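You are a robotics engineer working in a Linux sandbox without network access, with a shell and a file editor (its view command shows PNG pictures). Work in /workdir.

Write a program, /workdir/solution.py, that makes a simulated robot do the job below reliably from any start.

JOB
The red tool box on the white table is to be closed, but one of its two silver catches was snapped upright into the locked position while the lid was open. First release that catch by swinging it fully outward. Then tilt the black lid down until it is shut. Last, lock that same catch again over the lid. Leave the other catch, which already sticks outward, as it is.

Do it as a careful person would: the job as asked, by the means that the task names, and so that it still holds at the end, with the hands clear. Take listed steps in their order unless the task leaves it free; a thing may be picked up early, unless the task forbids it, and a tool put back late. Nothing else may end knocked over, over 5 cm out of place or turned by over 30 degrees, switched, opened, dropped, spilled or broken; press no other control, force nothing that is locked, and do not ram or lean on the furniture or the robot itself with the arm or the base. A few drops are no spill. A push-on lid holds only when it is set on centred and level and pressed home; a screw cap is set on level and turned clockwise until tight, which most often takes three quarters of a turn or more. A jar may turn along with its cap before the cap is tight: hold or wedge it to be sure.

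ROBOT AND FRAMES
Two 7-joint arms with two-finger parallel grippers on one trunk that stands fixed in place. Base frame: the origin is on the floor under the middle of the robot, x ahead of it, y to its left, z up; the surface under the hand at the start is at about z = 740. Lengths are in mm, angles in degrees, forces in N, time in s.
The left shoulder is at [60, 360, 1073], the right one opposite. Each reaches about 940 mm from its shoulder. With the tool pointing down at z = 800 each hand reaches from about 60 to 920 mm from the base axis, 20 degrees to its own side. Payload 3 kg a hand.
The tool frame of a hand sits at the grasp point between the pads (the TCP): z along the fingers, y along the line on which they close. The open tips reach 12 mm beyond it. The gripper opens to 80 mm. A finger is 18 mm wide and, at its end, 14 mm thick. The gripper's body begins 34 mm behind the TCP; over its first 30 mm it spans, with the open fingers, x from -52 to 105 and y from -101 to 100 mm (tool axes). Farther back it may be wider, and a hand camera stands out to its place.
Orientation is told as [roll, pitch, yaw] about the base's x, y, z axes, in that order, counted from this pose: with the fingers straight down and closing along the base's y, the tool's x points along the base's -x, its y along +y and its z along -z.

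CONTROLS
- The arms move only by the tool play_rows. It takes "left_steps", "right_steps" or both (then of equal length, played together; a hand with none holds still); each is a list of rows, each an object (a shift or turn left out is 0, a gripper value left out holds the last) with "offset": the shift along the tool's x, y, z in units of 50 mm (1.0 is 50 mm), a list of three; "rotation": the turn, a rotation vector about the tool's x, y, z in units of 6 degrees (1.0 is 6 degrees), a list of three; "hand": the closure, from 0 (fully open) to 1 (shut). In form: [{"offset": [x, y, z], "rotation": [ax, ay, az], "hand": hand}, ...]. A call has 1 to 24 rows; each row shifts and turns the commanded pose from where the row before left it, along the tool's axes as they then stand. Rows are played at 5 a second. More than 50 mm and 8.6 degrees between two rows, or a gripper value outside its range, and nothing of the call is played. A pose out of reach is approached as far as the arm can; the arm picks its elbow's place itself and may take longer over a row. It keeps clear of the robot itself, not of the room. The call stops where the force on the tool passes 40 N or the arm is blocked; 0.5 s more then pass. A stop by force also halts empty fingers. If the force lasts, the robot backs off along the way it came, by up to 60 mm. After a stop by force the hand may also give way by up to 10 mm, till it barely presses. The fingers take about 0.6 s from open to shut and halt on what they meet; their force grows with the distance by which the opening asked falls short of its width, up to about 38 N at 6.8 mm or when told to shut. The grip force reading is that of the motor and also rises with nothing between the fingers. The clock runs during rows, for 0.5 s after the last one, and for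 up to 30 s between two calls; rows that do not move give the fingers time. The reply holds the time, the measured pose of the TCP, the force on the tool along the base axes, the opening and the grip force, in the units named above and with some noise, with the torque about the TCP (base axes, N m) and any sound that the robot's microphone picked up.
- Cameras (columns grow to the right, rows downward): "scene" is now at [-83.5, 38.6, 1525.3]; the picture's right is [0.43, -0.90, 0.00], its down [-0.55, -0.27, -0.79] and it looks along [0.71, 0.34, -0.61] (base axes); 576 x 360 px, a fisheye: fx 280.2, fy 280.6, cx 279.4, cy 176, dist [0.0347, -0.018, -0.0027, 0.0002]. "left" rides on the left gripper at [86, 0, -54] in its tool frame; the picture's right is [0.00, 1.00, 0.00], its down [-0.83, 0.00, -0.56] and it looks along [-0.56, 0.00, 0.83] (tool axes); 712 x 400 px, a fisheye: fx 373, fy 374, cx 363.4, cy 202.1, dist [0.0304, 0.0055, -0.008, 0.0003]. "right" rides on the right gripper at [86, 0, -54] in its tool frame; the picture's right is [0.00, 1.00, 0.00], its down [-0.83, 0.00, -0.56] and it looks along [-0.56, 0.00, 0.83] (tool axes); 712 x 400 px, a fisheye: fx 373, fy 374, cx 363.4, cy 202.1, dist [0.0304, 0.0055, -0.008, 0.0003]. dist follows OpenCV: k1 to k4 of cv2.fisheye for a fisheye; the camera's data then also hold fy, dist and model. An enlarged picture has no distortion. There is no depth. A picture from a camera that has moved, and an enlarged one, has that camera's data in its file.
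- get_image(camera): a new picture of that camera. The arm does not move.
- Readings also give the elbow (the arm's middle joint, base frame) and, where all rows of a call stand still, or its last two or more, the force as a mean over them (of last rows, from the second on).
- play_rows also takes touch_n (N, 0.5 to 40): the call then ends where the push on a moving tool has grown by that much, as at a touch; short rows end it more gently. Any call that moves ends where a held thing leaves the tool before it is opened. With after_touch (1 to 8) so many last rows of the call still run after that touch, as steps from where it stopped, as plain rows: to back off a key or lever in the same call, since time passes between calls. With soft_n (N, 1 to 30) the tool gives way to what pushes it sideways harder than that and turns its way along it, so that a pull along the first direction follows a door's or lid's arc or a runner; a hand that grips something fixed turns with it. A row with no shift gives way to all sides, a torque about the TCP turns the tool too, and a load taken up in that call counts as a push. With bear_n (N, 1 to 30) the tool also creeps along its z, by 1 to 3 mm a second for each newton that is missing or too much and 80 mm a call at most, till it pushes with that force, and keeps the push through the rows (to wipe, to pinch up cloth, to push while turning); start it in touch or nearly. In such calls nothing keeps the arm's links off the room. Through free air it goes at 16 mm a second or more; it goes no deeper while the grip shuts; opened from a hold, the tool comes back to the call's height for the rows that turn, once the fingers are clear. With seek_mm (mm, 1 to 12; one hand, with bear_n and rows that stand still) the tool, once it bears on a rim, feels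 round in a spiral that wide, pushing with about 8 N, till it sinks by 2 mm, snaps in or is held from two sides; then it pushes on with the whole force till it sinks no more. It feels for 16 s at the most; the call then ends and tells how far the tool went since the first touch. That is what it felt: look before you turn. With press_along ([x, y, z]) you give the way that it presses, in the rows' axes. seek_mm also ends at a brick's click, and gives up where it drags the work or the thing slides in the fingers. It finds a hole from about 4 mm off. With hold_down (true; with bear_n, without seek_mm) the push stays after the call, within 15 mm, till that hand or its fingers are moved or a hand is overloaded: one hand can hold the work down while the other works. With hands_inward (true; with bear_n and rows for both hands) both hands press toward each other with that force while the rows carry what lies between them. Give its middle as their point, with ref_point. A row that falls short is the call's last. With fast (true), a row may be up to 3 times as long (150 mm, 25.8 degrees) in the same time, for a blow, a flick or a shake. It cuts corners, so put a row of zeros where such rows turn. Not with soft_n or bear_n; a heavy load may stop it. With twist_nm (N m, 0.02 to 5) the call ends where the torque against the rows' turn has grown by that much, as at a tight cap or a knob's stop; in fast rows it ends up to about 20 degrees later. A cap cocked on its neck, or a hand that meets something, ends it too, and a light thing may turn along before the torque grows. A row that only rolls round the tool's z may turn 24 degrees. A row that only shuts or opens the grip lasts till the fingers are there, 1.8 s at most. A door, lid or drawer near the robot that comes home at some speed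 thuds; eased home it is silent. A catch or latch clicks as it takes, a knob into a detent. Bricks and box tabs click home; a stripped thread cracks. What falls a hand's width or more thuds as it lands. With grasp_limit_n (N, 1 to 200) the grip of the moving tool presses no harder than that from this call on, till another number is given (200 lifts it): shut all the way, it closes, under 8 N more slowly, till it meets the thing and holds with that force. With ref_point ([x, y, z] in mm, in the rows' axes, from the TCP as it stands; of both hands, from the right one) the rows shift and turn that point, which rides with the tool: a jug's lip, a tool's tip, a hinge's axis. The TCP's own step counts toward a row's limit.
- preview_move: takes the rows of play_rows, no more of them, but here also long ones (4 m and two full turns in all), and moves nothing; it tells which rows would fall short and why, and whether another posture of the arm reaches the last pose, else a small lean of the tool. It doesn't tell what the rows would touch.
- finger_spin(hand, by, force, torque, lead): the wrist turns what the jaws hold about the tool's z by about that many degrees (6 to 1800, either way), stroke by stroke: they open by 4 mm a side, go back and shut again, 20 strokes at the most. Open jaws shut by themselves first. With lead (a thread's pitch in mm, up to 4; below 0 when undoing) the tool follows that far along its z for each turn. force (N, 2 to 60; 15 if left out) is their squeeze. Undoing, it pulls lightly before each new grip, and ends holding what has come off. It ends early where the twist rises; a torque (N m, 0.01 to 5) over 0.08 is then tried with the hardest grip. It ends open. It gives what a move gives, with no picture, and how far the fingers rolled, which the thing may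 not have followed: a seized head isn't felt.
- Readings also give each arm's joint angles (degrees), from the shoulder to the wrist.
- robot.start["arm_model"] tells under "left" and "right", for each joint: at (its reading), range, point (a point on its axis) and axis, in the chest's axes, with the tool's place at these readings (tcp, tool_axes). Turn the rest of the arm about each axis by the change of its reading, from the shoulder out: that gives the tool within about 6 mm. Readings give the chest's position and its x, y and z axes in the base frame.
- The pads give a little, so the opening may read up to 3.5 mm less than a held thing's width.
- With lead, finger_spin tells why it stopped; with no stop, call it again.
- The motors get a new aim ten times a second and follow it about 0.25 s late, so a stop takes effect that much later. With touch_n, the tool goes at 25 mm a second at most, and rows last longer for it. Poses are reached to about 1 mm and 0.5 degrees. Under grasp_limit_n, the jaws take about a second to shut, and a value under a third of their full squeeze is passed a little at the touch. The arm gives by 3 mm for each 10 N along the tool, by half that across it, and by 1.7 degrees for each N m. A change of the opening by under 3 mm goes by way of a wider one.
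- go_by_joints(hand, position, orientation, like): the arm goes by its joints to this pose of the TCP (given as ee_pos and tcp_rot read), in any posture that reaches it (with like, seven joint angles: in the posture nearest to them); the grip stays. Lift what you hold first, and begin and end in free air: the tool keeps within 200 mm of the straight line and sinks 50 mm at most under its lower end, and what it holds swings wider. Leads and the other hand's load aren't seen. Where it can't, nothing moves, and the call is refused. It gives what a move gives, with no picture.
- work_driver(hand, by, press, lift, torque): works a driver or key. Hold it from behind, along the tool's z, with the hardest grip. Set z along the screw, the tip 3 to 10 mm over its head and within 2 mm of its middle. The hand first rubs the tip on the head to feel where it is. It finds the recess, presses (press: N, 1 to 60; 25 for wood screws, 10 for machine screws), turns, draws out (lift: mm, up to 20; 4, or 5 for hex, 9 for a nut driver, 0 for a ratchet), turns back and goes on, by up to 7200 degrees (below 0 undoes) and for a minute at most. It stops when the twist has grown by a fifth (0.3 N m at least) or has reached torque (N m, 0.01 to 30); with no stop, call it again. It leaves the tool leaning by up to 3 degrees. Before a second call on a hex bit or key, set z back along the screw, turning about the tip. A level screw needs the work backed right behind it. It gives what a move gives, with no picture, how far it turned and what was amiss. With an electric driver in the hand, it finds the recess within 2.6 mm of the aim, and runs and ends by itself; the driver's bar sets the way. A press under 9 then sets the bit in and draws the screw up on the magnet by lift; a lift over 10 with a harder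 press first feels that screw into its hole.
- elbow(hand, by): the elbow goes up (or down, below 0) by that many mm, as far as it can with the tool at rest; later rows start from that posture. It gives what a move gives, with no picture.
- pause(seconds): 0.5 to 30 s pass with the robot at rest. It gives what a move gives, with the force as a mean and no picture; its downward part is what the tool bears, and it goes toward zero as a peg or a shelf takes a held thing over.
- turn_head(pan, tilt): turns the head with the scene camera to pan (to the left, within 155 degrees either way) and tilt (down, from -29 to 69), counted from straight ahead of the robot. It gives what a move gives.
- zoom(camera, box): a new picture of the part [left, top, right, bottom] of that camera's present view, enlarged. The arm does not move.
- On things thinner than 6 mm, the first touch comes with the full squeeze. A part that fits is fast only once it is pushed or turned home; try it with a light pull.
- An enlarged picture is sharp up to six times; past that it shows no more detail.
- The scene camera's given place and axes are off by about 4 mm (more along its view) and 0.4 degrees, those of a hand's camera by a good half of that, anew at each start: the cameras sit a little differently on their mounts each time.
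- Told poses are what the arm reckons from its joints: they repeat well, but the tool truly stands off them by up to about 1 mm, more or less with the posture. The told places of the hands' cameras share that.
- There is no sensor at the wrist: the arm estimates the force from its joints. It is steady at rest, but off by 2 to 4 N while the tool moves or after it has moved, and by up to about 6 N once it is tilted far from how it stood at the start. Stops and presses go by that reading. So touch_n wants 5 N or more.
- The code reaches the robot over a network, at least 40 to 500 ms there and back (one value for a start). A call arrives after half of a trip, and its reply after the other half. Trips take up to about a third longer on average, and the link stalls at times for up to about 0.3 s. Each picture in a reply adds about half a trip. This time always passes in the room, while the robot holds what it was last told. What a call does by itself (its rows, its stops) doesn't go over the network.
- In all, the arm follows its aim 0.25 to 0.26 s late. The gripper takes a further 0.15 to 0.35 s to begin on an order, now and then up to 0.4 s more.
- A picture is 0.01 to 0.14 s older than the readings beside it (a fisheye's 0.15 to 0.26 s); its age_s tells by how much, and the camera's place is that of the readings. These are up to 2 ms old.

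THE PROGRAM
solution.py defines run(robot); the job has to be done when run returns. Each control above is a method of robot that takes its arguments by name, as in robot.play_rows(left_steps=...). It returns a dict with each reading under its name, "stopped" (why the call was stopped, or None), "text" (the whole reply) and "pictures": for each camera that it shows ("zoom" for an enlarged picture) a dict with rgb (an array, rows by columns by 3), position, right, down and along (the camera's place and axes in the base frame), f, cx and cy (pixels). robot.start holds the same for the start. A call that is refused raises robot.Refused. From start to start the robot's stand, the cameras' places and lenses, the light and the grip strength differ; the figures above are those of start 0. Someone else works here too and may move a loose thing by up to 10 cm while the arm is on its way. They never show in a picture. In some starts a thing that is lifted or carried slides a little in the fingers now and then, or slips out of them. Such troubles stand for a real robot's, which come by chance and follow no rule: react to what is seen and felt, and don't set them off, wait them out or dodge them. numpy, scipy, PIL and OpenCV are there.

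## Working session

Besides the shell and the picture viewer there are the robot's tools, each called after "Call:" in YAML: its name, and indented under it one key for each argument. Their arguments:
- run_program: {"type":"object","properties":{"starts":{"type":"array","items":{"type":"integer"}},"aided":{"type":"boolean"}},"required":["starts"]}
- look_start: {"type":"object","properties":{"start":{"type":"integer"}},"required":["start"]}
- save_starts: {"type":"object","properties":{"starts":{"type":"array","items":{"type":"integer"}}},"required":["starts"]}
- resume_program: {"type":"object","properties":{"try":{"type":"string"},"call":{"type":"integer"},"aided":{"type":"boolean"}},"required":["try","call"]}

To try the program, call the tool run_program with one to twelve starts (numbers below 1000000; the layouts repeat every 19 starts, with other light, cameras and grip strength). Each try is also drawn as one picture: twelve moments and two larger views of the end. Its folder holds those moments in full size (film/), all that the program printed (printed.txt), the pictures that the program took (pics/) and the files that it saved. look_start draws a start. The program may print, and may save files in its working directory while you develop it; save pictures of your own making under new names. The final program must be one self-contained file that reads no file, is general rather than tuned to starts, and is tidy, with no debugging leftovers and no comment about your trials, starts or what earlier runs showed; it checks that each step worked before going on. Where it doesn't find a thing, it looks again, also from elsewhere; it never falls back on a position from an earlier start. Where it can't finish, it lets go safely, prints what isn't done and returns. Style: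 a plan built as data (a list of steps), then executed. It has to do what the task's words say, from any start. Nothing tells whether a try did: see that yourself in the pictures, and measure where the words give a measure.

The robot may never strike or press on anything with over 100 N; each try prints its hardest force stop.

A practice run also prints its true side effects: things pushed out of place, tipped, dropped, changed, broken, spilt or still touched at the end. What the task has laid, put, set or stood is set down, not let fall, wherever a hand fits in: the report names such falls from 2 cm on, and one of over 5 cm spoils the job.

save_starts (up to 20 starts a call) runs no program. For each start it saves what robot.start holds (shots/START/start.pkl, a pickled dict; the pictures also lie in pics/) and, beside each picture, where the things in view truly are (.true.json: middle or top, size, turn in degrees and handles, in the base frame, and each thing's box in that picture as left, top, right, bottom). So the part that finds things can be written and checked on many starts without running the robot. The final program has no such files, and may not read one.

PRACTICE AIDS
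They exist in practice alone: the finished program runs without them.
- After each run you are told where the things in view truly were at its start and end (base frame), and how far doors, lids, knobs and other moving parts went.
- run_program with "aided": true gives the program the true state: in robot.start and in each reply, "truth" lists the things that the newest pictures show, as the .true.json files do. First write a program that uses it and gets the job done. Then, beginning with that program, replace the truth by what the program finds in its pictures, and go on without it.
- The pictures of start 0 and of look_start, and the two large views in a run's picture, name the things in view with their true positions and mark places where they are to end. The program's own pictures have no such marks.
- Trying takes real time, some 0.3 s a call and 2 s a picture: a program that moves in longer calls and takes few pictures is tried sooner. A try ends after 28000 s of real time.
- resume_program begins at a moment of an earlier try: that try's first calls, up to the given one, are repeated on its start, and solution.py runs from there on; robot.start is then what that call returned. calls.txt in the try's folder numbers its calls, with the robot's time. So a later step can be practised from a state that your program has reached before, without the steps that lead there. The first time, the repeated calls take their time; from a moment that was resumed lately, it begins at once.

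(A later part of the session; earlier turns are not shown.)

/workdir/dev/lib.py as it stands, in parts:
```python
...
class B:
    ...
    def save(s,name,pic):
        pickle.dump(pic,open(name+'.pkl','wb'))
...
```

Call:
run_program:
  starts: [301,1302,22303,45304,98305,160306,333307,471308,602309,745310,880311,999312]

```text
start 301: the program ran to its end; ended at 107 s after 68 calls; force stops 0; side effects: none; picture: runs/022_start301/film.png
truly, at the start (base frame, mm): left tool box catch middle [588.0, -168.0, 865.0], turned to 0.0 degrees (shut 0.0, open 80.0); tool box lid middle [700.0, 125.0, 959.0], turned to 105.0 degrees (shut 0.0, open 105.0)
truly, at the end (base frame, mm): left tool box catch middle [591.0, -177.0, 865.0], turned to 0.1 degrees (shut 0.0, open 80.0); tool box lid middle [701.0, -61.0, 907.0], turned to -0.0 degrees (shut 0.0, open 105.0); elbow minus button middle [745.0, -343.0, 768.0], slid to -0.0 (shut 0.0, open 2.0); down button middle [743.0, -311.0, 768.0], slid to -0.0 (shut 0.0, open 2.0); button pad middle [695.0, -326.0, 753.0], turned 93.0 degrees; save button middle [714.0, -276.0, 768.0], slid to -0.0 (shut 0.0, open 2.0); home button middle [777.0, -357.0, 768.0], slid to -0.0 (shut 0.0, open 2.0); go button middle [741.0, -275.0, 768.0], slid to -0.0 (shut 0.0, open 2.0); game clock rocker middle [455.0, -437.0, 800.0], turned to -5.0 degrees (shut -5.0, open 5.0); right tool box catch middle [815.0, -196.0, 829.0], turned to 80.0 degrees (shut 0.0, open 80.0); game clock middle [484.0, -441.0, 766.0], turned 82.0 degrees; piece tray middle [770.0, -535.0, 751.0], turned 86.0 degrees; tool box middle [701.0, -60.0, 801.0], turned 1.0 degrees
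truly, parts that move: left tool box catch turns from 0 (shut) to 80 (open) degrees: 0 at the start, 0 to 80 on the way, 0.1 at the end; tool box lid turns from 0 (shut) to 105 (open) degrees: 105 at the start, 0 to 105 on the way, -0 at the end; game clock rocker turns from -5 (shut) to 5 (open) degrees: -5 at the start, -5 to -5 on the way, -5 at the end; game clock power switch slides from 0 (shut) to 12 (open) mm: 12 at the start, 12 to 12 on the way, 12 at the end; button pad power switch slides from 0 (shut) to 12 (open) mm: 12 at the start, 12 to 12 on the way, 12 at the end; game clock time button slides from 0 (shut) to 2 (open) mm: -0 at the start, -0 to -0 on the way, -0 at the end; game clock reset button slides from 0 (shut) to 2 (open) mm: -0 at the start, -0 to -0 on the way, -0 at the end; save button slides from 0 (shut) to 2 (open) mm: -0 at the start, -0 to -0 on the way, -0 at the end
Done: find the tool box
Done: calibrate the hand's camera on it
Done: pick out the upright catch
Done: swing that catch fully outward
Done: tilt the lid down until it is shut
Done: lock that catch over the lid
Done: take the hands clear

start 1302: the program ran to its end; ended at 135 s after 68 calls; force stops 0; side effects: none; picture: runs/022_start1302/film.png
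truly, at the start (base frame, mm): left tool box catch middle [588.0, -168.0, 865.0], turned to 0.0 degrees (shut 0.0, open 80.0); tool box lid middle [700.0, 125.0, 959.0], turned to 105.0 degrees (shut 0.0, open 105.0)
truly, at the end (base frame, mm): left tool box catch middle [589.0, -171.0, 865.0], turned to -0.0 degrees (shut 0.0, open 80.0); tool box lid middle [700.0, -56.0, 907.0], turned to -0.0 degrees (shut 0.0, open 105.0); elbow minus button middle [745.0, -343.0, 768.0], slid to -0.0 (shut 0.0, open 2.0); down button middle [743.0, -311.0, 768.0], slid to -0.0 (shut 0.0, open 2.0); save button middle [714.0, -276.0, 768.0], slid to -0.0 (shut 0.0, open 2.0); button pad middle [695.0, -326.0, 753.0], turned 93.0 degrees; go button middle [741.0, -275.0, 768.0], slid to -0.0 (shut 0.0, open 2.0); home button middle [777.0, -357.0, 768.0], slid to -0.0 (shut 0.0, open 2.0); game clock rocker middle [455.0, -437.0, 800.0], turned to -5.0 degrees (shut -5.0, open 5.0); right tool box catch middle [813.0, -193.0, 829.0], turned to 80.0 degrees (shut 0.0, open 80.0); game clock middle [484.0, -441.0, 766.0], turned 82.0 degrees; piece tray middle [770.0, -535.0, 751.0], turned 86.0 degrees; tool box middle [700.0, -56.0, 801.0], turned 0.0 degrees
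truly, parts that move: left tool box catch turns from 0 (shut) to 80 (open) degrees: 0 at the start, 0 to 80 on the way, -0 at the end; tool box lid turns from 0 (shut) to 105 (open) degrees: 105 at the start, -0 to 105 on the way, -0 at the end; game clock rocker turns from -5 (shut) to 5 (open) degrees: -5 at the start, -5 to -5 on the way, -5 at the end; game clock power switch slides from 0 (shut) to 12 (open) mm: 12 at the start, 12 to 12 on the way, 12 at the end; game clock time button slides from 0 (shut) to 2 (open) mm: -0 at the start, -0 to -0 on the way, -0 at the end; save button slides from 0 (shut) to 2 (open) mm: -0 at the start, -0 to -0 on the way, -0 at the end; game clock reset button slides from 0 (shut) to 2 (open) mm: -0 at the start, -0 to -0 on the way, -0 at the end; up button slides from 0 (shut) to 2 (open) mm: -0 at the start, -0 to -0 on the way, -0 at the end
Done: find the tool box
Done: calibrate the hand's camera on it
Done: pick out the upright catch
Done: swing that catch fully outward
Done: tilt the lid down until it is shut
Done: lock that catch over the lid
Done: take the hands clear

start 22303: the program ran to its end; ended at 138 s after 68 calls; force stops 0; side effects: none; picture: runs/022_start22303/film.png
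truly, at the start (base frame, mm): left tool box catch middle [588.0, -168.0, 865.0], turned to 0.0 degrees (shut 0.0, open 80.0); tool box lid middle [700.0, 125.0, 959.0], turned to 105.0 degrees (shut 0.0, open 105.0); game clock rocker middle [455.0, -437.0, 800.0], turned to -5.0 degrees (shut -5.0, open 5.0)
truly, at the end (base frame, mm): left tool box catch middle [591.0, -175.0, 865.0], turned to 0.1 degrees (shut 0.0, open 80.0); tool box lid middle [702.0, -59.0, 907.0], turned to -0.0 degrees (shut 0.0, open 105.0); up button middle [716.0, -312.0, 768.0], slid to -0.0 (shut 0.0, open 2.0); shoulder minus button middle [747.0, -375.0, 768.0], slid to -0.0 (shut 0.0, open 2.0); elbow minus button middle [745.0, -343.0, 768.0], slid to -0.0 (shut 0.0, open 2.0); down button middle [743.0, -311.0, 768.0], slid to -0.0 (shut 0.0, open 2.0); button pad middle [695.0, -326.0, 753.0], turned 93.0 degrees; save button middle [714.0, -276.0, 768.0], slid to -0.0 (shut 0.0, open 2.0); home button middle [777.0, -357.0, 768.0], slid to -0.0 (shut 0.0, open 2.0); go button middle [741.0, -275.0, 768.0], slid to -0.0 (shut 0.0, open 2.0); game clock rocker middle [455.0, -437.0, 800.0], turned to -5.0 degrees (shut -5.0, open 5.0); right tool box catch middle [815.0, -196.0, 829.0], turned to 80.0 degrees (shut 0.0, open 80.0); game clock middle [484.0, -441.0, 766.0], turned 82.0 degrees; piece tray middle [770.0, -535.0, 751.0], turned 86.0 degrees; tool box middle [701.0, -59.0, 801.0], turned 1.0 degrees
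truly, parts that move: left tool box catch turns from 0 (shut) to 80 (open) degrees: 0 at the start, 0 to 80 on the way, 0.1 at the end; tool box lid turns from 0 (shut) to 105 (open) degrees: 105 at the start, -0 to 105 on the way, -0 at the end; game clock rocker turns from -5 (shut) to 5 (open) degrees: -5 at the start, -5 to -5 on the way, -5 at the end; game clock power switch slides from 0 (shut) to 12 (open) mm: 12 at the start, 12 to 12 on the way, 12 at the end; game clock time button slides from 0 (shut) to 2 (open) mm: -0 at the start, -0 to -0 on the way, -0 at the end; game clock reset button slides from 0 (shut) to 2 (open) mm: -0 at the start, -0 to -0 on the way, -0 at the end; right tool box catch turns from 0 (shut) to 80 (open) degrees: 80 at the start, 80 to 80 on the way, 80 at the end; save button slides from 0 (shut) to 2 (open) mm: -0 at the start, -0 to -0 on the way, -0 at the end
Done: find the tool box
Done: calibrate the hand's camera on it
Done: pick out the upright catch
Done: swing that catch fully outward
Done: tilt the lid down until it is shut
Done: lock that catch over the lid
Done: take the hands clear

start 45304: the program ran to its end; ended at 107 s after 68 calls; force stops 0; side effects: none; picture: runs/022_start45304/film.png
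truly, at the start (base frame, mm): left tool box catch middle [688.0, -68.0, 865.0], turned to 0.0 degrees (shut 0.0, open 80.0); tool box lid middle [800.0, 225.0, 959.0], turned to 105.0 degrees (shut 0.0, open 105.0)
truly, at the end (base frame, mm): left tool box catch middle [688.0, -75.0, 865.0], turned to 0.1 degrees (shut 0.0, open 80.0); tool box lid middle [799.0, 41.0, 907.0], turned to -0.0 degrees (shut 0.0, open 105.0); up button middle [816.0, -212.0, 768.0], slid to -0.0 (shut 0.0, open 2.0); shoulder minus button middle [847.0, -275.0, 768.0], slid to -0.0 (shut 0.0, open 2.0); elbow minus button middle [845.0, -243.0, 768.0], slid to -0.0 (shut 0.0, open 2.0); down button middle [843.0, -211.0, 768.0], slid to -0.0 (shut 0.0, open 2.0); button pad middle [795.0, -226.0, 753.0], turned 93.0 degrees; save button middle [814.0, -176.0, 768.0], slid to -0.0 (shut 0.0, open 2.0); home button middle [877.0, -257.0, 768.0], slid to -0.0 (shut 0.0, open 2.0); go button middle [841.0, -175.0, 768.0], slid to -0.0 (shut 0.0, open 2.0); game clock rocker middle [555.0, -337.0, 800.0], turned to -5.0 degrees (shut -5.0, open 5.0); right tool box catch middle [913.0, -95.0, 829.0], turned to 80.0 degrees (shut 0.0, open 80.0); game clock middle [584.0, -341.0, 766.0], turned 82.0 degrees; piece tray middle [870.0, -435.0, 751.0], turned 86.0 degrees; tool box middle [799.0, 42.0, 801.0], turned 1.0 degrees
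truly, parts that move: left tool box catch turns from 0 (shut) to 80 (open) degrees: 0 at the start, 0 to 80 on the way, 0.1 at the end; tool box lid turns from 0 (shut) to 105 (open) degrees: 105 at the start, -0 to 105 on the way, -0 at the end; game clock rocker turns from -5 (shut) to 5 (open) degrees: -5 at the start, -5 to -5 on the way, -5 at the end; game clock power switch slides from 0 (shut) to 12 (open) mm: 12 at the start, 12 to 12 on the way, 12 at the end; game clock time button slides from 0 (shut) to 2 (open) mm: -0 at the start, -0 to -0 on the way, -0 at the end; game clock reset button slides from 0 (shut) to 2 (open) mm: -0 at the start, -0 to -0 on the way, -0 at the end; save button slides from 0 (shut) to 2 (open) mm: -0 at the start, -0 to -0 on the way, -0 at the end; up button slides from 0 (shut) to 2 (open) mm: -0 at the start, -0 to -0 on the way, -0 at the end
Done: find the tool box
Done: calibrate the hand's camera on it
Done: pick out the upright catch
Done: swing that catch fully outward
Done: tilt the lid down until it is shut
Done: lock that catch over the lid
Done: take the hands clear

start 98305: the program ran to its end; ended at 110 s after 68 calls; force stops 0; side effects: none; picture: runs/022_start98305/film.png
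truly, at the start (base frame, mm): left tool box catch middle [638.0, -168.0, 865.0], turned to 0.0 degrees (shut 0.0, open 80.0); tool box lid middle [750.0, 125.0, 959.0], turned to 105.0 degrees (shut 0.0, open 105.0)
truly, at the end (base frame, mm): left tool box catch middle [639.0, -174.0, 865.0], turned to 0.1 degrees (shut 0.0, open 80.0); tool box lid middle [749.0, -58.0, 907.0], turned to -0.0 degrees (shut 0.0, open 105.0); up button middle [766.0, -312.0, 768.0], slid to -0.0 (shut 0.0, open 2.0); shoulder minus button middle [797.0, -375.0, 768.0], slid to -0.0 (shut 0.0, open 2.0); elbow minus button middle [795.0, -343.0, 768.0], slid to -0.0 (shut 0.0, open 2.0); down button middle [793.0, -311.0, 768.0], slid to -0.0 (shut 0.0, open 2.0); button pad middle [745.0, -326.0, 753.0], turned 93.0 degrees; save button middle [764.0, -276.0, 768.0], slid to -0.0 (shut 0.0, open 2.0); home button middle [827.0, -357.0, 768.0], slid to -0.0 (shut 0.0, open 2.0); go button middle [791.0, -275.0, 768.0], slid to -0.0 (shut 0.0, open 2.0); game clock rocker middle [505.0, -437.0, 800.0], turned to -5.0 degrees (shut -5.0, open 5.0); right tool box catch middle [863.0, -195.0, 829.0], turned to 80.0 degrees (shut 0.0, open 80.0); game clock middle [534.0, -441.0, 766.0], turned 82.0 degrees; piece tray middle [820.0, -535.0, 751.0], turned 86.0 degrees; tool box middle [749.0, -58.0, 801.0], turned 1.0 degrees
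truly, parts that move: left tool box catch turns from 0 (shut) to 80 (open) degrees: 0 at the start, 0 to 80 on the way, 0.1 at the end; tool box lid turns from 0 (shut) to 105 (open) degrees: 105 at the start, -0 to 105 on the way, -0 at the end; game clock rocker turns from -5 (shut) to 5 (open) degrees: -5 at the start, -5 to -5 on the way, -5 at the end; game clock power switch slides from 0 (shut) to 12 (open) mm: 12 at the start, 12 to 12 on the way, 12 at the end; button pad power switch slides from 0 (shut) to 12 (open) mm: 12 at the start, 12 to 12 on the way, 12 at the end; game clock time button slides from 0 (shut) to 2 (open) mm: -0 at the start, -0 to -0 on the way, -0 at the end; game clock reset button slides from 0 (shut) to 2 (open) mm: -0 at the start, -0 to -0 on the way, -0 at the end; save button slides from 0 (shut) to 2 (open) mm: -0 at the start, -0 to -0 on the way, -0 at the end
Done: find the tool box
Done: calibrate the hand's camera on it
Done: pick out the upright catch
Done: swing that catch fully outward
Done: tilt the lid down until it is shut
Done: lock that catch over the lid
Done: take the hands clear

start 160306: the program ran to its end; ended at 109 s after 68 calls; force stops 0; side effects: none; picture: runs/022_start160306/film.png
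truly, at the start (base frame, mm): left tool box catch middle [638.0, -168.0, 865.0], turned to 0.0 degrees (shut 0.0, open 80.0); tool box lid middle [750.0, 125.0, 959.0], turned to 105.0 degrees (shut 0.0, open 105.0)
truly, at the end (base frame, mm): left tool box catch middle [639.0, -173.0, 865.0], turned to 0.1 degrees (shut 0.0, open 80.0); tool box lid middle [750.0, -57.0, 907.0], turned to -0.0 degrees (shut 0.0, open 105.0); elbow minus button middle [795.0, -343.0, 768.0], slid to -0.0 (shut 0.0, open 2.0); down button middle [793.0, -311.0, 768.0], slid to -0.0 (shut 0.0, open 2.0); button pad middle [745.0, -326.0, 753.0], turned 93.0 degrees; save button middle [764.0, -276.0, 768.0], slid to -0.0 (shut 0.0, open 2.0); home button middle [827.0, -357.0, 768.0], slid to -0.0 (shut 0.0, open 2.0); go button middle [791.0, -275.0, 768.0], slid to -0.0 (shut 0.0, open 2.0); game clock rocker middle [505.0, -437.0, 800.0], turned to -5.0 degrees (shut -5.0, open 5.0); right tool box catch middle [863.0, -194.0, 829.0], turned to 80.0 degrees (shut 0.0, open 80.0); game clock middle [534.0, -441.0, 766.0], turned 82.0 degrees; piece tray middle [820.0, -535.0, 751.0], turned 86.0 degrees; tool box middle [750.0, -57.0, 801.0], turned 1.0 degrees
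truly, parts that move: left tool box catch turns from 0 (shut) to 80 (open) degrees: 0 at the start, 0 to 80 on the way, 0.1 at the end; tool box lid turns from 0 (shut) to 105 (open) degrees: 105 at the start, -0 to 105 on the way, -0 at the end; game clock rocker turns from -5 (shut) to 5 (open) degrees: -5 at the start, -5 to -5 on the way, -5 at the end; game clock power switch slides from 0 (shut) to 12 (open) mm: 12 at the start, 12 to 12 on the way, 12 at the end; button pad power switch slides from 0 (shut) to 12 (open) mm: 12 at the start, 12 to 12 on the way, 12 at the end; game clock time button slides from 0 (shut) to 2 (open) mm: -0 at the start, -0 to -0 on the way, -0 at the end; save button slides from 0 (shut) to 2 (open) mm: -0 at the start, -0 to -0 on the way, -0 at the end; game clock reset button slides from 0 (shut) to 2 (open) mm: -0 at the start, -0 to -0 on the way, -0 at the end
Done: find the tool box
Done: calibrate the hand's camera on it
Done: pick out the upright catch
Done: swing that catch fully outward
Done: tilt the lid down until it is shut
Done: lock that catch over the lid
Done: take the hands clear

start 333307: the program ran to its end; ended at 114 s after 68 calls; force stops 0; side effects: none; picture: runs/022_start333307/film.png
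truly, at the start (base frame, mm): left tool box catch middle [638.0, -118.0, 865.0], turned to 0.0 degrees (shut 0.0, open 80.0); tool box lid middle [750.0, 175.0, 959.0], turned to 105.0 degrees (shut 0.0, open 105.0)
truly, at the end (base frame, mm): left tool box catch middle [640.0, -126.0, 865.0], turned to 0.1 degrees (shut 0.0, open 80.0); tool box lid middle [751.0, -10.0, 907.0], turned to -0.0 degrees (shut 0.0, open 105.0); elbow minus button middle [795.0, -293.0, 768.0], slid to -0.0 (shut 0.0, open 2.0); down button middle [793.0, -261.0, 768.0], slid to -0.0 (shut 0.0, open 2.0); button pad middle [745.0, -276.0, 753.0], turned 93.0 degrees; save button middle [764.0, -226.0, 768.0], slid to -0.0 (shut 0.0, open 2.0); home button middle [827.0, -307.0, 768.0], slid to -0.0 (shut 0.0, open 2.0); go button middle [791.0, -225.0, 768.0], slid to -0.0 (shut 0.0, open 2.0); game clock rocker middle [505.0, -387.0, 800.0], turned to -5.0 degrees (shut -5.0, open 5.0); right tool box catch middle [865.0, -146.0, 829.0], turned to 80.0 degrees (shut 0.0, open 80.0); game clock middle [534.0, -391.0, 766.0], turned 82.0 degrees; piece tray middle [820.0, -485.0, 751.0], turned 86.0 degrees; tool box middle [751.0, -10.0, 801.0], turned 1.0 degrees
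truly, parts that move: left tool box catch turns from 0 (shut) to 80 (open) degrees: 0 at the start, 0 to 80 on the way, 0.1 at the end; tool box lid turns from 0 (shut) to 105 (open) degrees: 105 at the start, -0 to 105 on the way, -0 at the end; game clock rocker turns from -5 (shut) to 5 (open) degrees: -5 at the start, -5 to -5 on the way, -5 at the end; game clock power switch slides from 0 (shut) to 12 (open) mm: 12 at the start, 12 to 12 on the way, 12 at the end; button pad power switch slides from 0 (shut) to 12 (open) mm: 12 at the start, 12 to 12 on the way, 12 at the end; game clock time button slides from 0 (shut) to 2 (open) mm: -0 at the start, -0 to -0 on the way, -0 at the end; game clock reset button slides from 0 (shut) to 2 (open) mm: -0 at the start, -0 to -0 on the way, -0 at the end; save button slides from 0 (shut) to 2 (open) mm: -0 at the start, -0 to -0 on the way, -0 at the end
Done: find the tool box
Done: calibrate the hand's camera on it
Done: pick out the upright catch
Done: swing that catch fully outward
Done: tilt the lid down until it is shut
Done: lock that catch over the lid
Done: take the hands clear

start 471308: the program ran to its end; ended at 109 s after 68 calls; force stops 0; side effects: none; picture: runs/022_start471308/film.png
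truly, at the start (base frame, mm): left tool box catch middle [638.0, -118.0, 865.0], turned to 0.0 degrees (shut 0.0, open 80.0); tool box lid middle [750.0, 175.0, 959.0], turned to 105.0 degrees (shut 0.0, open 105.0)
truly, at the end (base frame, mm): left tool box catch middle [640.0, -127.0, 865.0], turned to 0.1 degrees (shut 0.0, open 80.0); tool box lid middle [750.0, -10.0, 907.0], turned to -0.0 degrees (shut 0.0, open 105.0); elbow minus button middle [795.0, -293.0, 768.0], slid to -0.0 (shut 0.0, open 2.0); down button middle [793.0, -261.0, 768.0], slid to -0.0 (shut 0.0, open 2.0); button pad middle [745.0, -276.0, 753.0], turned 93.0 degrees; save button middle [764.0, -226.0, 768.0], slid to -0.0 (shut 0.0, open 2.0); home button middle [827.0, -307.0, 768.0], slid to -0.0 (shut 0.0, open 2.0); go button middle [791.0, -225.0, 768.0], slid to -0.0 (shut 0.0, open 2.0); game clock rocker middle [505.0, -387.0, 800.0], turned to -5.0 degrees (shut -5.0, open 5.0); right tool box catch middle [864.0, -146.0, 829.0], turned to 80.0 degrees (shut 0.0, open 80.0); game clock middle [534.0, -391.0, 766.0], turned 82.0 degrees; piece tray middle [820.0, -485.0, 751.0], turned 86.0 degrees; tool box middle [750.0, -10.0, 801.0], turned 1.0 degrees
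truly, parts that move: left tool box catch turns from 0 (shut) to 80 (open) degrees: 0 at the start, 0 to 80 on the way, 0.1 at the end; tool box lid turns from 0 (shut) to 105 (open) degrees: 105 at the start, -0 to 105 on the way, -0 at the end; game clock rocker turns from -5 (shut) to 5 (open) degrees: -5 at the start, -5 to -5 on the way, -5 at the end; game clock power switch slides from 0 (shut) to 12 (open) mm: 12 at the start, 12 to 12 on the way, 12 at the end; game clock time button slides from 0 (shut) to 2 (open) mm: -0 at the start, -0 to -0 on the way, -0 at the end; save button slides from 0 (shut) to 2 (open) mm: -0 at the start, -0 to -0 on the way, -0 at the end; game clock reset button slides from 0 (shut) to 2 (open) mm: -0 at the start, -0 to -0 on the way, -0 at the end; up button slides from 0 (shut) to 2 (open) mm: -0 at the start, -0 to -0 on the way, -0 at the end
Done: find the tool box
Done: calibrate the hand's camera on it
Done: pick out the upright catch
Done: swing that catch fully outward
Done: tilt the lid down until it is shut
Done: lock that catch over the lid
Done: take the hands clear

start 602309: the program ran to its end; ended at 118 s after 68 calls; force stops 0; side effects: none; picture: runs/022_start602309/film.png
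truly, at the start (base frame, mm): left tool box catch middle [638.0, -118.0, 865.0], turned to 0.0 degrees (shut 0.0, open 80.0); tool box lid middle [750.0, 175.0, 959.0], turned to 105.0 degrees (shut 0.0, open 105.0)
truly, at the end (base frame, mm): left tool box catch middle [641.0, -125.0, 865.0], turned to 0.1 degrees (shut 0.0, open 80.0); tool box lid middle [751.0, -9.0, 907.0], turned to -0.0 degrees (shut 0.0, open 105.0); elbow minus button middle [795.0, -293.0, 768.0], slid to -0.0 (shut 0.0, open 2.0); down button middle [793.0, -261.0, 768.0], slid to -0.0 (shut 0.0, open 2.0); button pad middle [745.0, -276.0, 753.0], turned 93.0 degrees; save button middle [764.0, -226.0, 768.0], slid to -0.0 (shut 0.0, open 2.0); home button middle [827.0, -307.0, 768.0], slid to -0.0 (shut 0.0, open 2.0); go button middle [791.0, -225.0, 768.0], slid to -0.0 (shut 0.0, open 2.0); game clock rocker middle [505.0, -387.0, 800.0], turned to -5.0 degrees (shut -5.0, open 5.0); right tool box catch middle [865.0, -145.0, 829.0], turned to 80.0 degrees (shut 0.0, open 80.0); game clock middle [534.0, -391.0, 766.0], turned 82.0 degrees; piece tray middle [820.0, -485.0, 751.0], turned 86.0 degrees; tool box middle [751.0, -9.0, 801.0], turned 1.0 degrees
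truly, parts that move: left tool box catch turns from 0 (shut) to 80 (open) degrees: 0 at the start, 0 to 80 on the way, 0.1 at the end; tool box lid turns from 0 (shut) to 105 (open) degrees: 105 at the start, -0 to 105 on the way, -0 at the end; game clock rocker turns from -5 (shut) to 5 (open) degrees: -5 at the start, -5 to -5 on the way, -5 at the end; game clock power switch slides from 0 (shut) to 12 (open) mm: 12 at the start, 12 to 12 on the way, 12 at the end; game clock time button slides from 0 (shut) to 2 (open) mm: -0 at the start, -0 to -0 on the way, -0 at the end; save button slides from 0 (shut) to 2 (open) mm: -0 at the start, -0 to -0 on the way, -0 at the end; game clock reset button slides from 0 (shut) to 2 (open) mm: -0 at the start, -0 to -0 on the way, -0 at the end; up button slides from 0 (shut) to 2 (open) mm: -0 at the start, -0 to -0 on the way, -0 at the end
Done: find the tool box
Done: calibrate the hand's camera on it
Done: pick out the upright catch
Done: swing that catch fully outward
Done: tilt the lid down until it is shut
Done: lock that catch over the lid
Done: take the hands clear

start 745310: the program ran to its end; ended at 118 s after 68 calls; force stops 0; side effects: none; picture: runs/022_start745310/film.png
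truly, at the start (base frame, mm): left tool box catch middle [588.0, -168.0, 865.0], turned to 0.0 degrees (shut 0.0, open 80.0); tool box lid middle [700.0, 125.0, 959.0], turned to 105.0 degrees (shut 0.0, open 105.0)
truly, at the end (base frame, mm): left tool box catch middle [591.0, -176.0, 865.0], turned to 0.1 degrees (shut 0.0, open 80.0); tool box lid middle [701.0, -60.0, 907.0], turned to -0.0 degrees (shut 0.0, open 105.0); elbow minus button middle [745.0, -343.0, 768.0], slid to -0.0 (shut 0.0, open 2.0); down button middle [743.0, -311.0, 768.0], slid to -0.0 (shut 0.0, open 2.0); button pad middle [695.0, -326.0, 753.0], turned 93.0 degrees; save button middle [714.0, -276.0, 768.0], slid to -0.0 (shut 0.0, open 2.0); home button middle [777.0, -357.0, 768.0], slid to -0.0 (shut 0.0, open 2.0); go button middle [741.0, -275.0, 768.0], slid to -0.0 (shut 0.0, open 2.0); game clock rocker middle [455.0, -437.0, 800.0], turned to -5.0 degrees (shut -5.0, open 5.0); right tool box catch middle [815.0, -196.0, 829.0], turned to 80.0 degrees (shut 0.0, open 80.0); game clock middle [484.0, -441.0, 766.0], turned 82.0 degrees; piece tray middle [770.0, -535.0, 751.0], turned 86.0 degrees; tool box middle [701.0, -60.0, 801.0], turned 1.0 degrees
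truly, parts that move: left tool box catch turns from 0 (shut) to 80 (open) degrees: 0 at the start, 0 to 80 on the way, 0.1 at the end; tool box lid turns from 0 (shut) to 105 (open) degrees: 105 at the start, -0 to 105 on the way, -0 at the end; game clock rocker turns from -5 (shut) to 5 (open) degrees: -5 at the start, -5 to -5 on the way, -5 at the end; game clock power switch slides from 0 (shut) to 12 (open) mm: 12 at the start, 12 to 12 on the way, 12 at the end; game clock time button slides from 0 (shut) to 2 (open) mm: -0 at the start, -0 to -0 on the way, -0 at the end; game clock reset button slides from 0 (shut) to 2 (open) mm: -0 at the start, -0 to -0 on the way, -0 at the end; save button slides from 0 (shut) to 2 (open) mm: -0 at the start, -0 to -0 on the way, -0 at the end; right tool box catch turns from 0 (shut) to 80 (open) degrees: 80 at the start, 80 to 80 on the way, 80 at the end
Done: find the tool box
Done: calibrate the hand's camera on it
Done: pick out the upright catch
Done: swing that catch fully outward
Done: tilt the lid down until it is shut
Done: lock that catch over the lid
Done: take the hands clear

start 880311: the program ran to its end; ended at 112 s after 68 calls; force stops 0; side effects: none; picture: runs/022_start880311/film.png
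truly, at the start (base frame, mm): left tool box catch middle [638.0, -168.0, 865.0], turned to 0.0 degrees (shut 0.0, open 80.0); tool box lid middle [750.0, 125.0, 959.0], turned to 105.0 degrees (shut 0.0, open 105.0); game clock rocker middle [505.0, -437.0, 800.0], turned to -5.0 degrees (shut -5.0, open 5.0); checker middle [699.0, 195.0, 761.0], turned 10.0 degrees; checker middle [726.0, 168.0, 761.0], turned -89.0 degrees
truly, at the end (base frame, mm): left tool box catch middle [639.0, -176.0, 865.0], turned to 0.1 degrees (shut 0.0, open 80.0); tool box lid middle [750.0, -60.0, 907.0], turned to -0.0 degrees (shut 0.0, open 105.0); shoulder minus button middle [797.0, -375.0, 768.0], slid to -0.0 (shut 0.0, open 2.0); elbow minus button middle [795.0, -343.0, 768.0], slid to -0.0 (shut 0.0, open 2.0); down button middle [793.0, -311.0, 768.0], slid to -0.0 (shut 0.0, open 2.0); button pad middle [745.0, -326.0, 753.0], turned 93.0 degrees; save button middle [764.0, -276.0, 768.0], slid to -0.0 (shut 0.0, open 2.0); home button middle [827.0, -357.0, 768.0], slid to -0.0 (shut 0.0, open 2.0); go button middle [791.0, -275.0, 768.0], slid to -0.0 (shut 0.0, open 2.0); game clock rocker middle [505.0, -437.0, 800.0], turned to -5.0 degrees (shut -5.0, open 5.0); right tool box catch middle [864.0, -196.0, 829.0], turned to 80.0 degrees (shut 0.0, open 80.0); game clock middle [534.0, -441.0, 766.0], turned 82.0 degrees; piece tray middle [820.0, -535.0, 751.0], turned 86.0 degrees; tool box middle [750.0, -60.0, 801.0], turned 1.0 degrees
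truly, parts that move: left tool box catch turns from 0 (shut) to 80 (open) degrees: 0 at the start, 0 to 80 on the way, 0.1 at the end; tool box lid turns from 0 (shut) to 105 (open) degrees: 105 at the start, -0 to 105 on the way, -0 at the end; game clock rocker turns from -5 (shut) to 5 (open) degrees: -5 at the start, -5 to -5 on the way, -5 at the end; game clock power switch slides from 0 (shut) to 12 (open) mm: 12 at the start, 12 to 12 on the way, 12 at the end; button pad power switch slides from 0 (shut) to 12 (open) mm: 12 at the start, 12 to 12 on the way, 12 at the end; game clock time button slides from 0 (shut) to 2 (open) mm: -0 at the start, -0 to -0 on the way, -0 at the end; save button slides from 0 (shut) to 2 (open) mm: -0 at the start, -0 to -0 on the way, -0 at the end; game clock reset button slides from 0 (shut) to 2 (open) mm: -0 at the start, -0 to -0 on the way, -0 at the end
Done: find the tool box
Done: calibrate the hand's camera on it
Done: pick out the upright catch
Done: swing that catch fully outward
Done: tilt the lid down until it is shut
Done: lock that catch over the lid
Done: take the hands clear

start 999312: the program ran to its end; ended at 116 s after 68 calls; force stops 0; side effects: none; picture: runs/022_start999312/film.png
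truly, at the start (base frame, mm): left tool box catch middle [638.0, -168.0, 865.0], turned to 0.0 degrees (shut 0.0, open 80.0); tool box lid middle [750.0, 125.0, 959.0], turned to 105.0 degrees (shut 0.0, open 105.0)
truly, at the end (base frame, mm): left tool box catch middle [638.0, -175.0, 865.0], turned to 0.1 degrees (shut 0.0, open 80.0); tool box lid middle [749.0, -59.0, 907.0], turned to -0.0 degrees (shut 0.0, open 105.0); shoulder minus button middle [797.0, -375.0, 768.0], slid to -0.0 (shut 0.0, open 2.0); elbow minus button middle [795.0, -343.0, 768.0], slid to -0.0 (shut 0.0, open 2.0); down button middle [793.0, -311.0, 768.0], slid to -0.0 (shut 0.0, open 2.0); button pad middle [745.0, -326.0, 753.0], turned 93.0 degrees; save button middle [764.0, -276.0, 768.0], slid to -0.0 (shut 0.0, open 2.0); home button middle [827.0, -357.0, 768.0], slid to -0.0 (shut 0.0, open 2.0); go button middle [791.0, -275.0, 768.0], slid to -0.0 (shut 0.0, open 2.0); game clock rocker middle [505.0, -437.0, 800.0], turned to -5.0 degrees (shut -5.0, open 5.0); right tool box catch middle [863.0, -195.0, 829.0], turned to 80.0 degrees (shut 0.0, open 80.0); game clock middle [534.0, -441.0, 766.0], turned 82.0 degrees; piece tray middle [820.0, -535.0, 751.0], turned 86.0 degrees; tool box middle [749.0, -59.0, 801.0], turned 1.0 degrees
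truly, parts that move: left tool box catch turns from 0 (shut) to 80 (open) degrees: 0 at the start, 0 to 80 on the way, 0.1 at the end; tool box lid turns from 0 (shut) to 105 (open) degrees: 105 at the start, 0 to 105 on the way, -0 at the end; game clock rocker turns from -5 (shut) to 5 (open) degrees: -5 at the start, -5 to -5 on the way, -5 at the end; game clock power switch slides from 0 (shut) to 12 (open) mm: 12 at the start, 12 to 12 on the way, 12 at the end; game clock time button slides from 0 (shut) to 2 (open) mm: -0 at the start, -0 to -0 on the way, -0 at the end; save button slides from 0 (shut) to 2 (open) mm: -0 at the start, -0 to -0 on the way, -0 at the end; game clock reset button slides from 0 (shut) to 2 (open) mm: -0 at the start, -0 to -0 on the way, -0 at the end; right tool box catch turns from 0 (shut) to 80 (open) degrees: 80 at the start, 80 to 80 on the way, 80 at the end
Done: find the tool box
Done: calibrate the hand's camera on it
Done: pick out the upright catch
Done: swing that catch fully outward
Done: tilt the lid down until it is shut
Done: lock that catch over the lid
Done: take the hands clear
```

```bash
cd /workdir && python3 - <<'E'
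import glob
from PIL import Image, ImageDraw
fs=sorted(glob.glob('runs/022_start*/film.png'))
W,H=400,225
out=Image.new('RGB',(3*W,4*H))
for i,f in enumerate(fs):
    last=sorted(glob.glob(f[:-8]+'pics/*_right.png'))[-1]
    im=Image.open(last).convert('RGB').resize((W,H));ImageDraw.Draw(im).text((4,H-14),f.split('start')[1].split('/')[0],fill=(255,255,0))
    out.paste(im,(i%3*W,i//3*H))
out.save('dev/ends.png')
E
md5sum solution.py runs/022_start301/solution.py
```

```text
f017d12af0cd94ab35328bfd846c65fa  solution.py
f017d12af0cd94ab35328bfd846c65fa  runs/022_start301/solution.py
```

View /workdir/dev/ends.png

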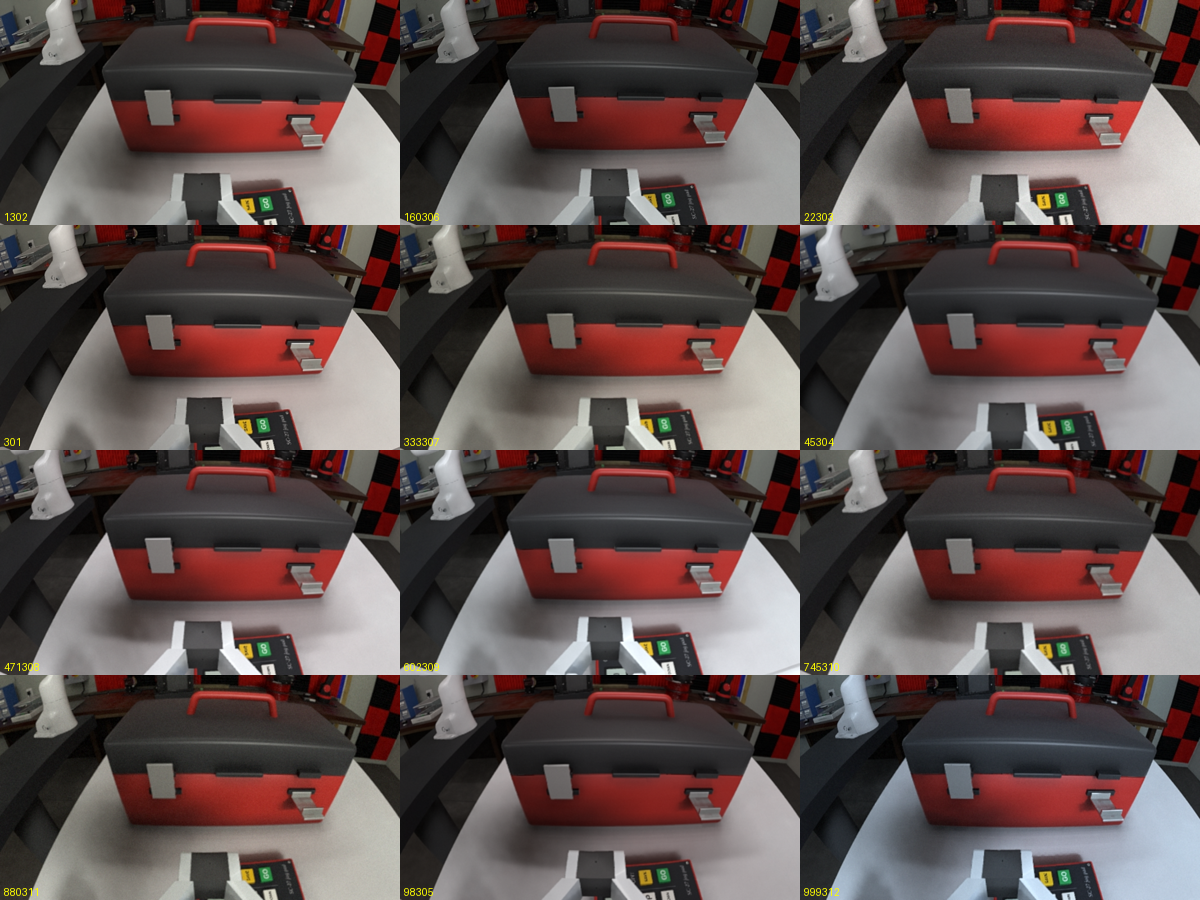

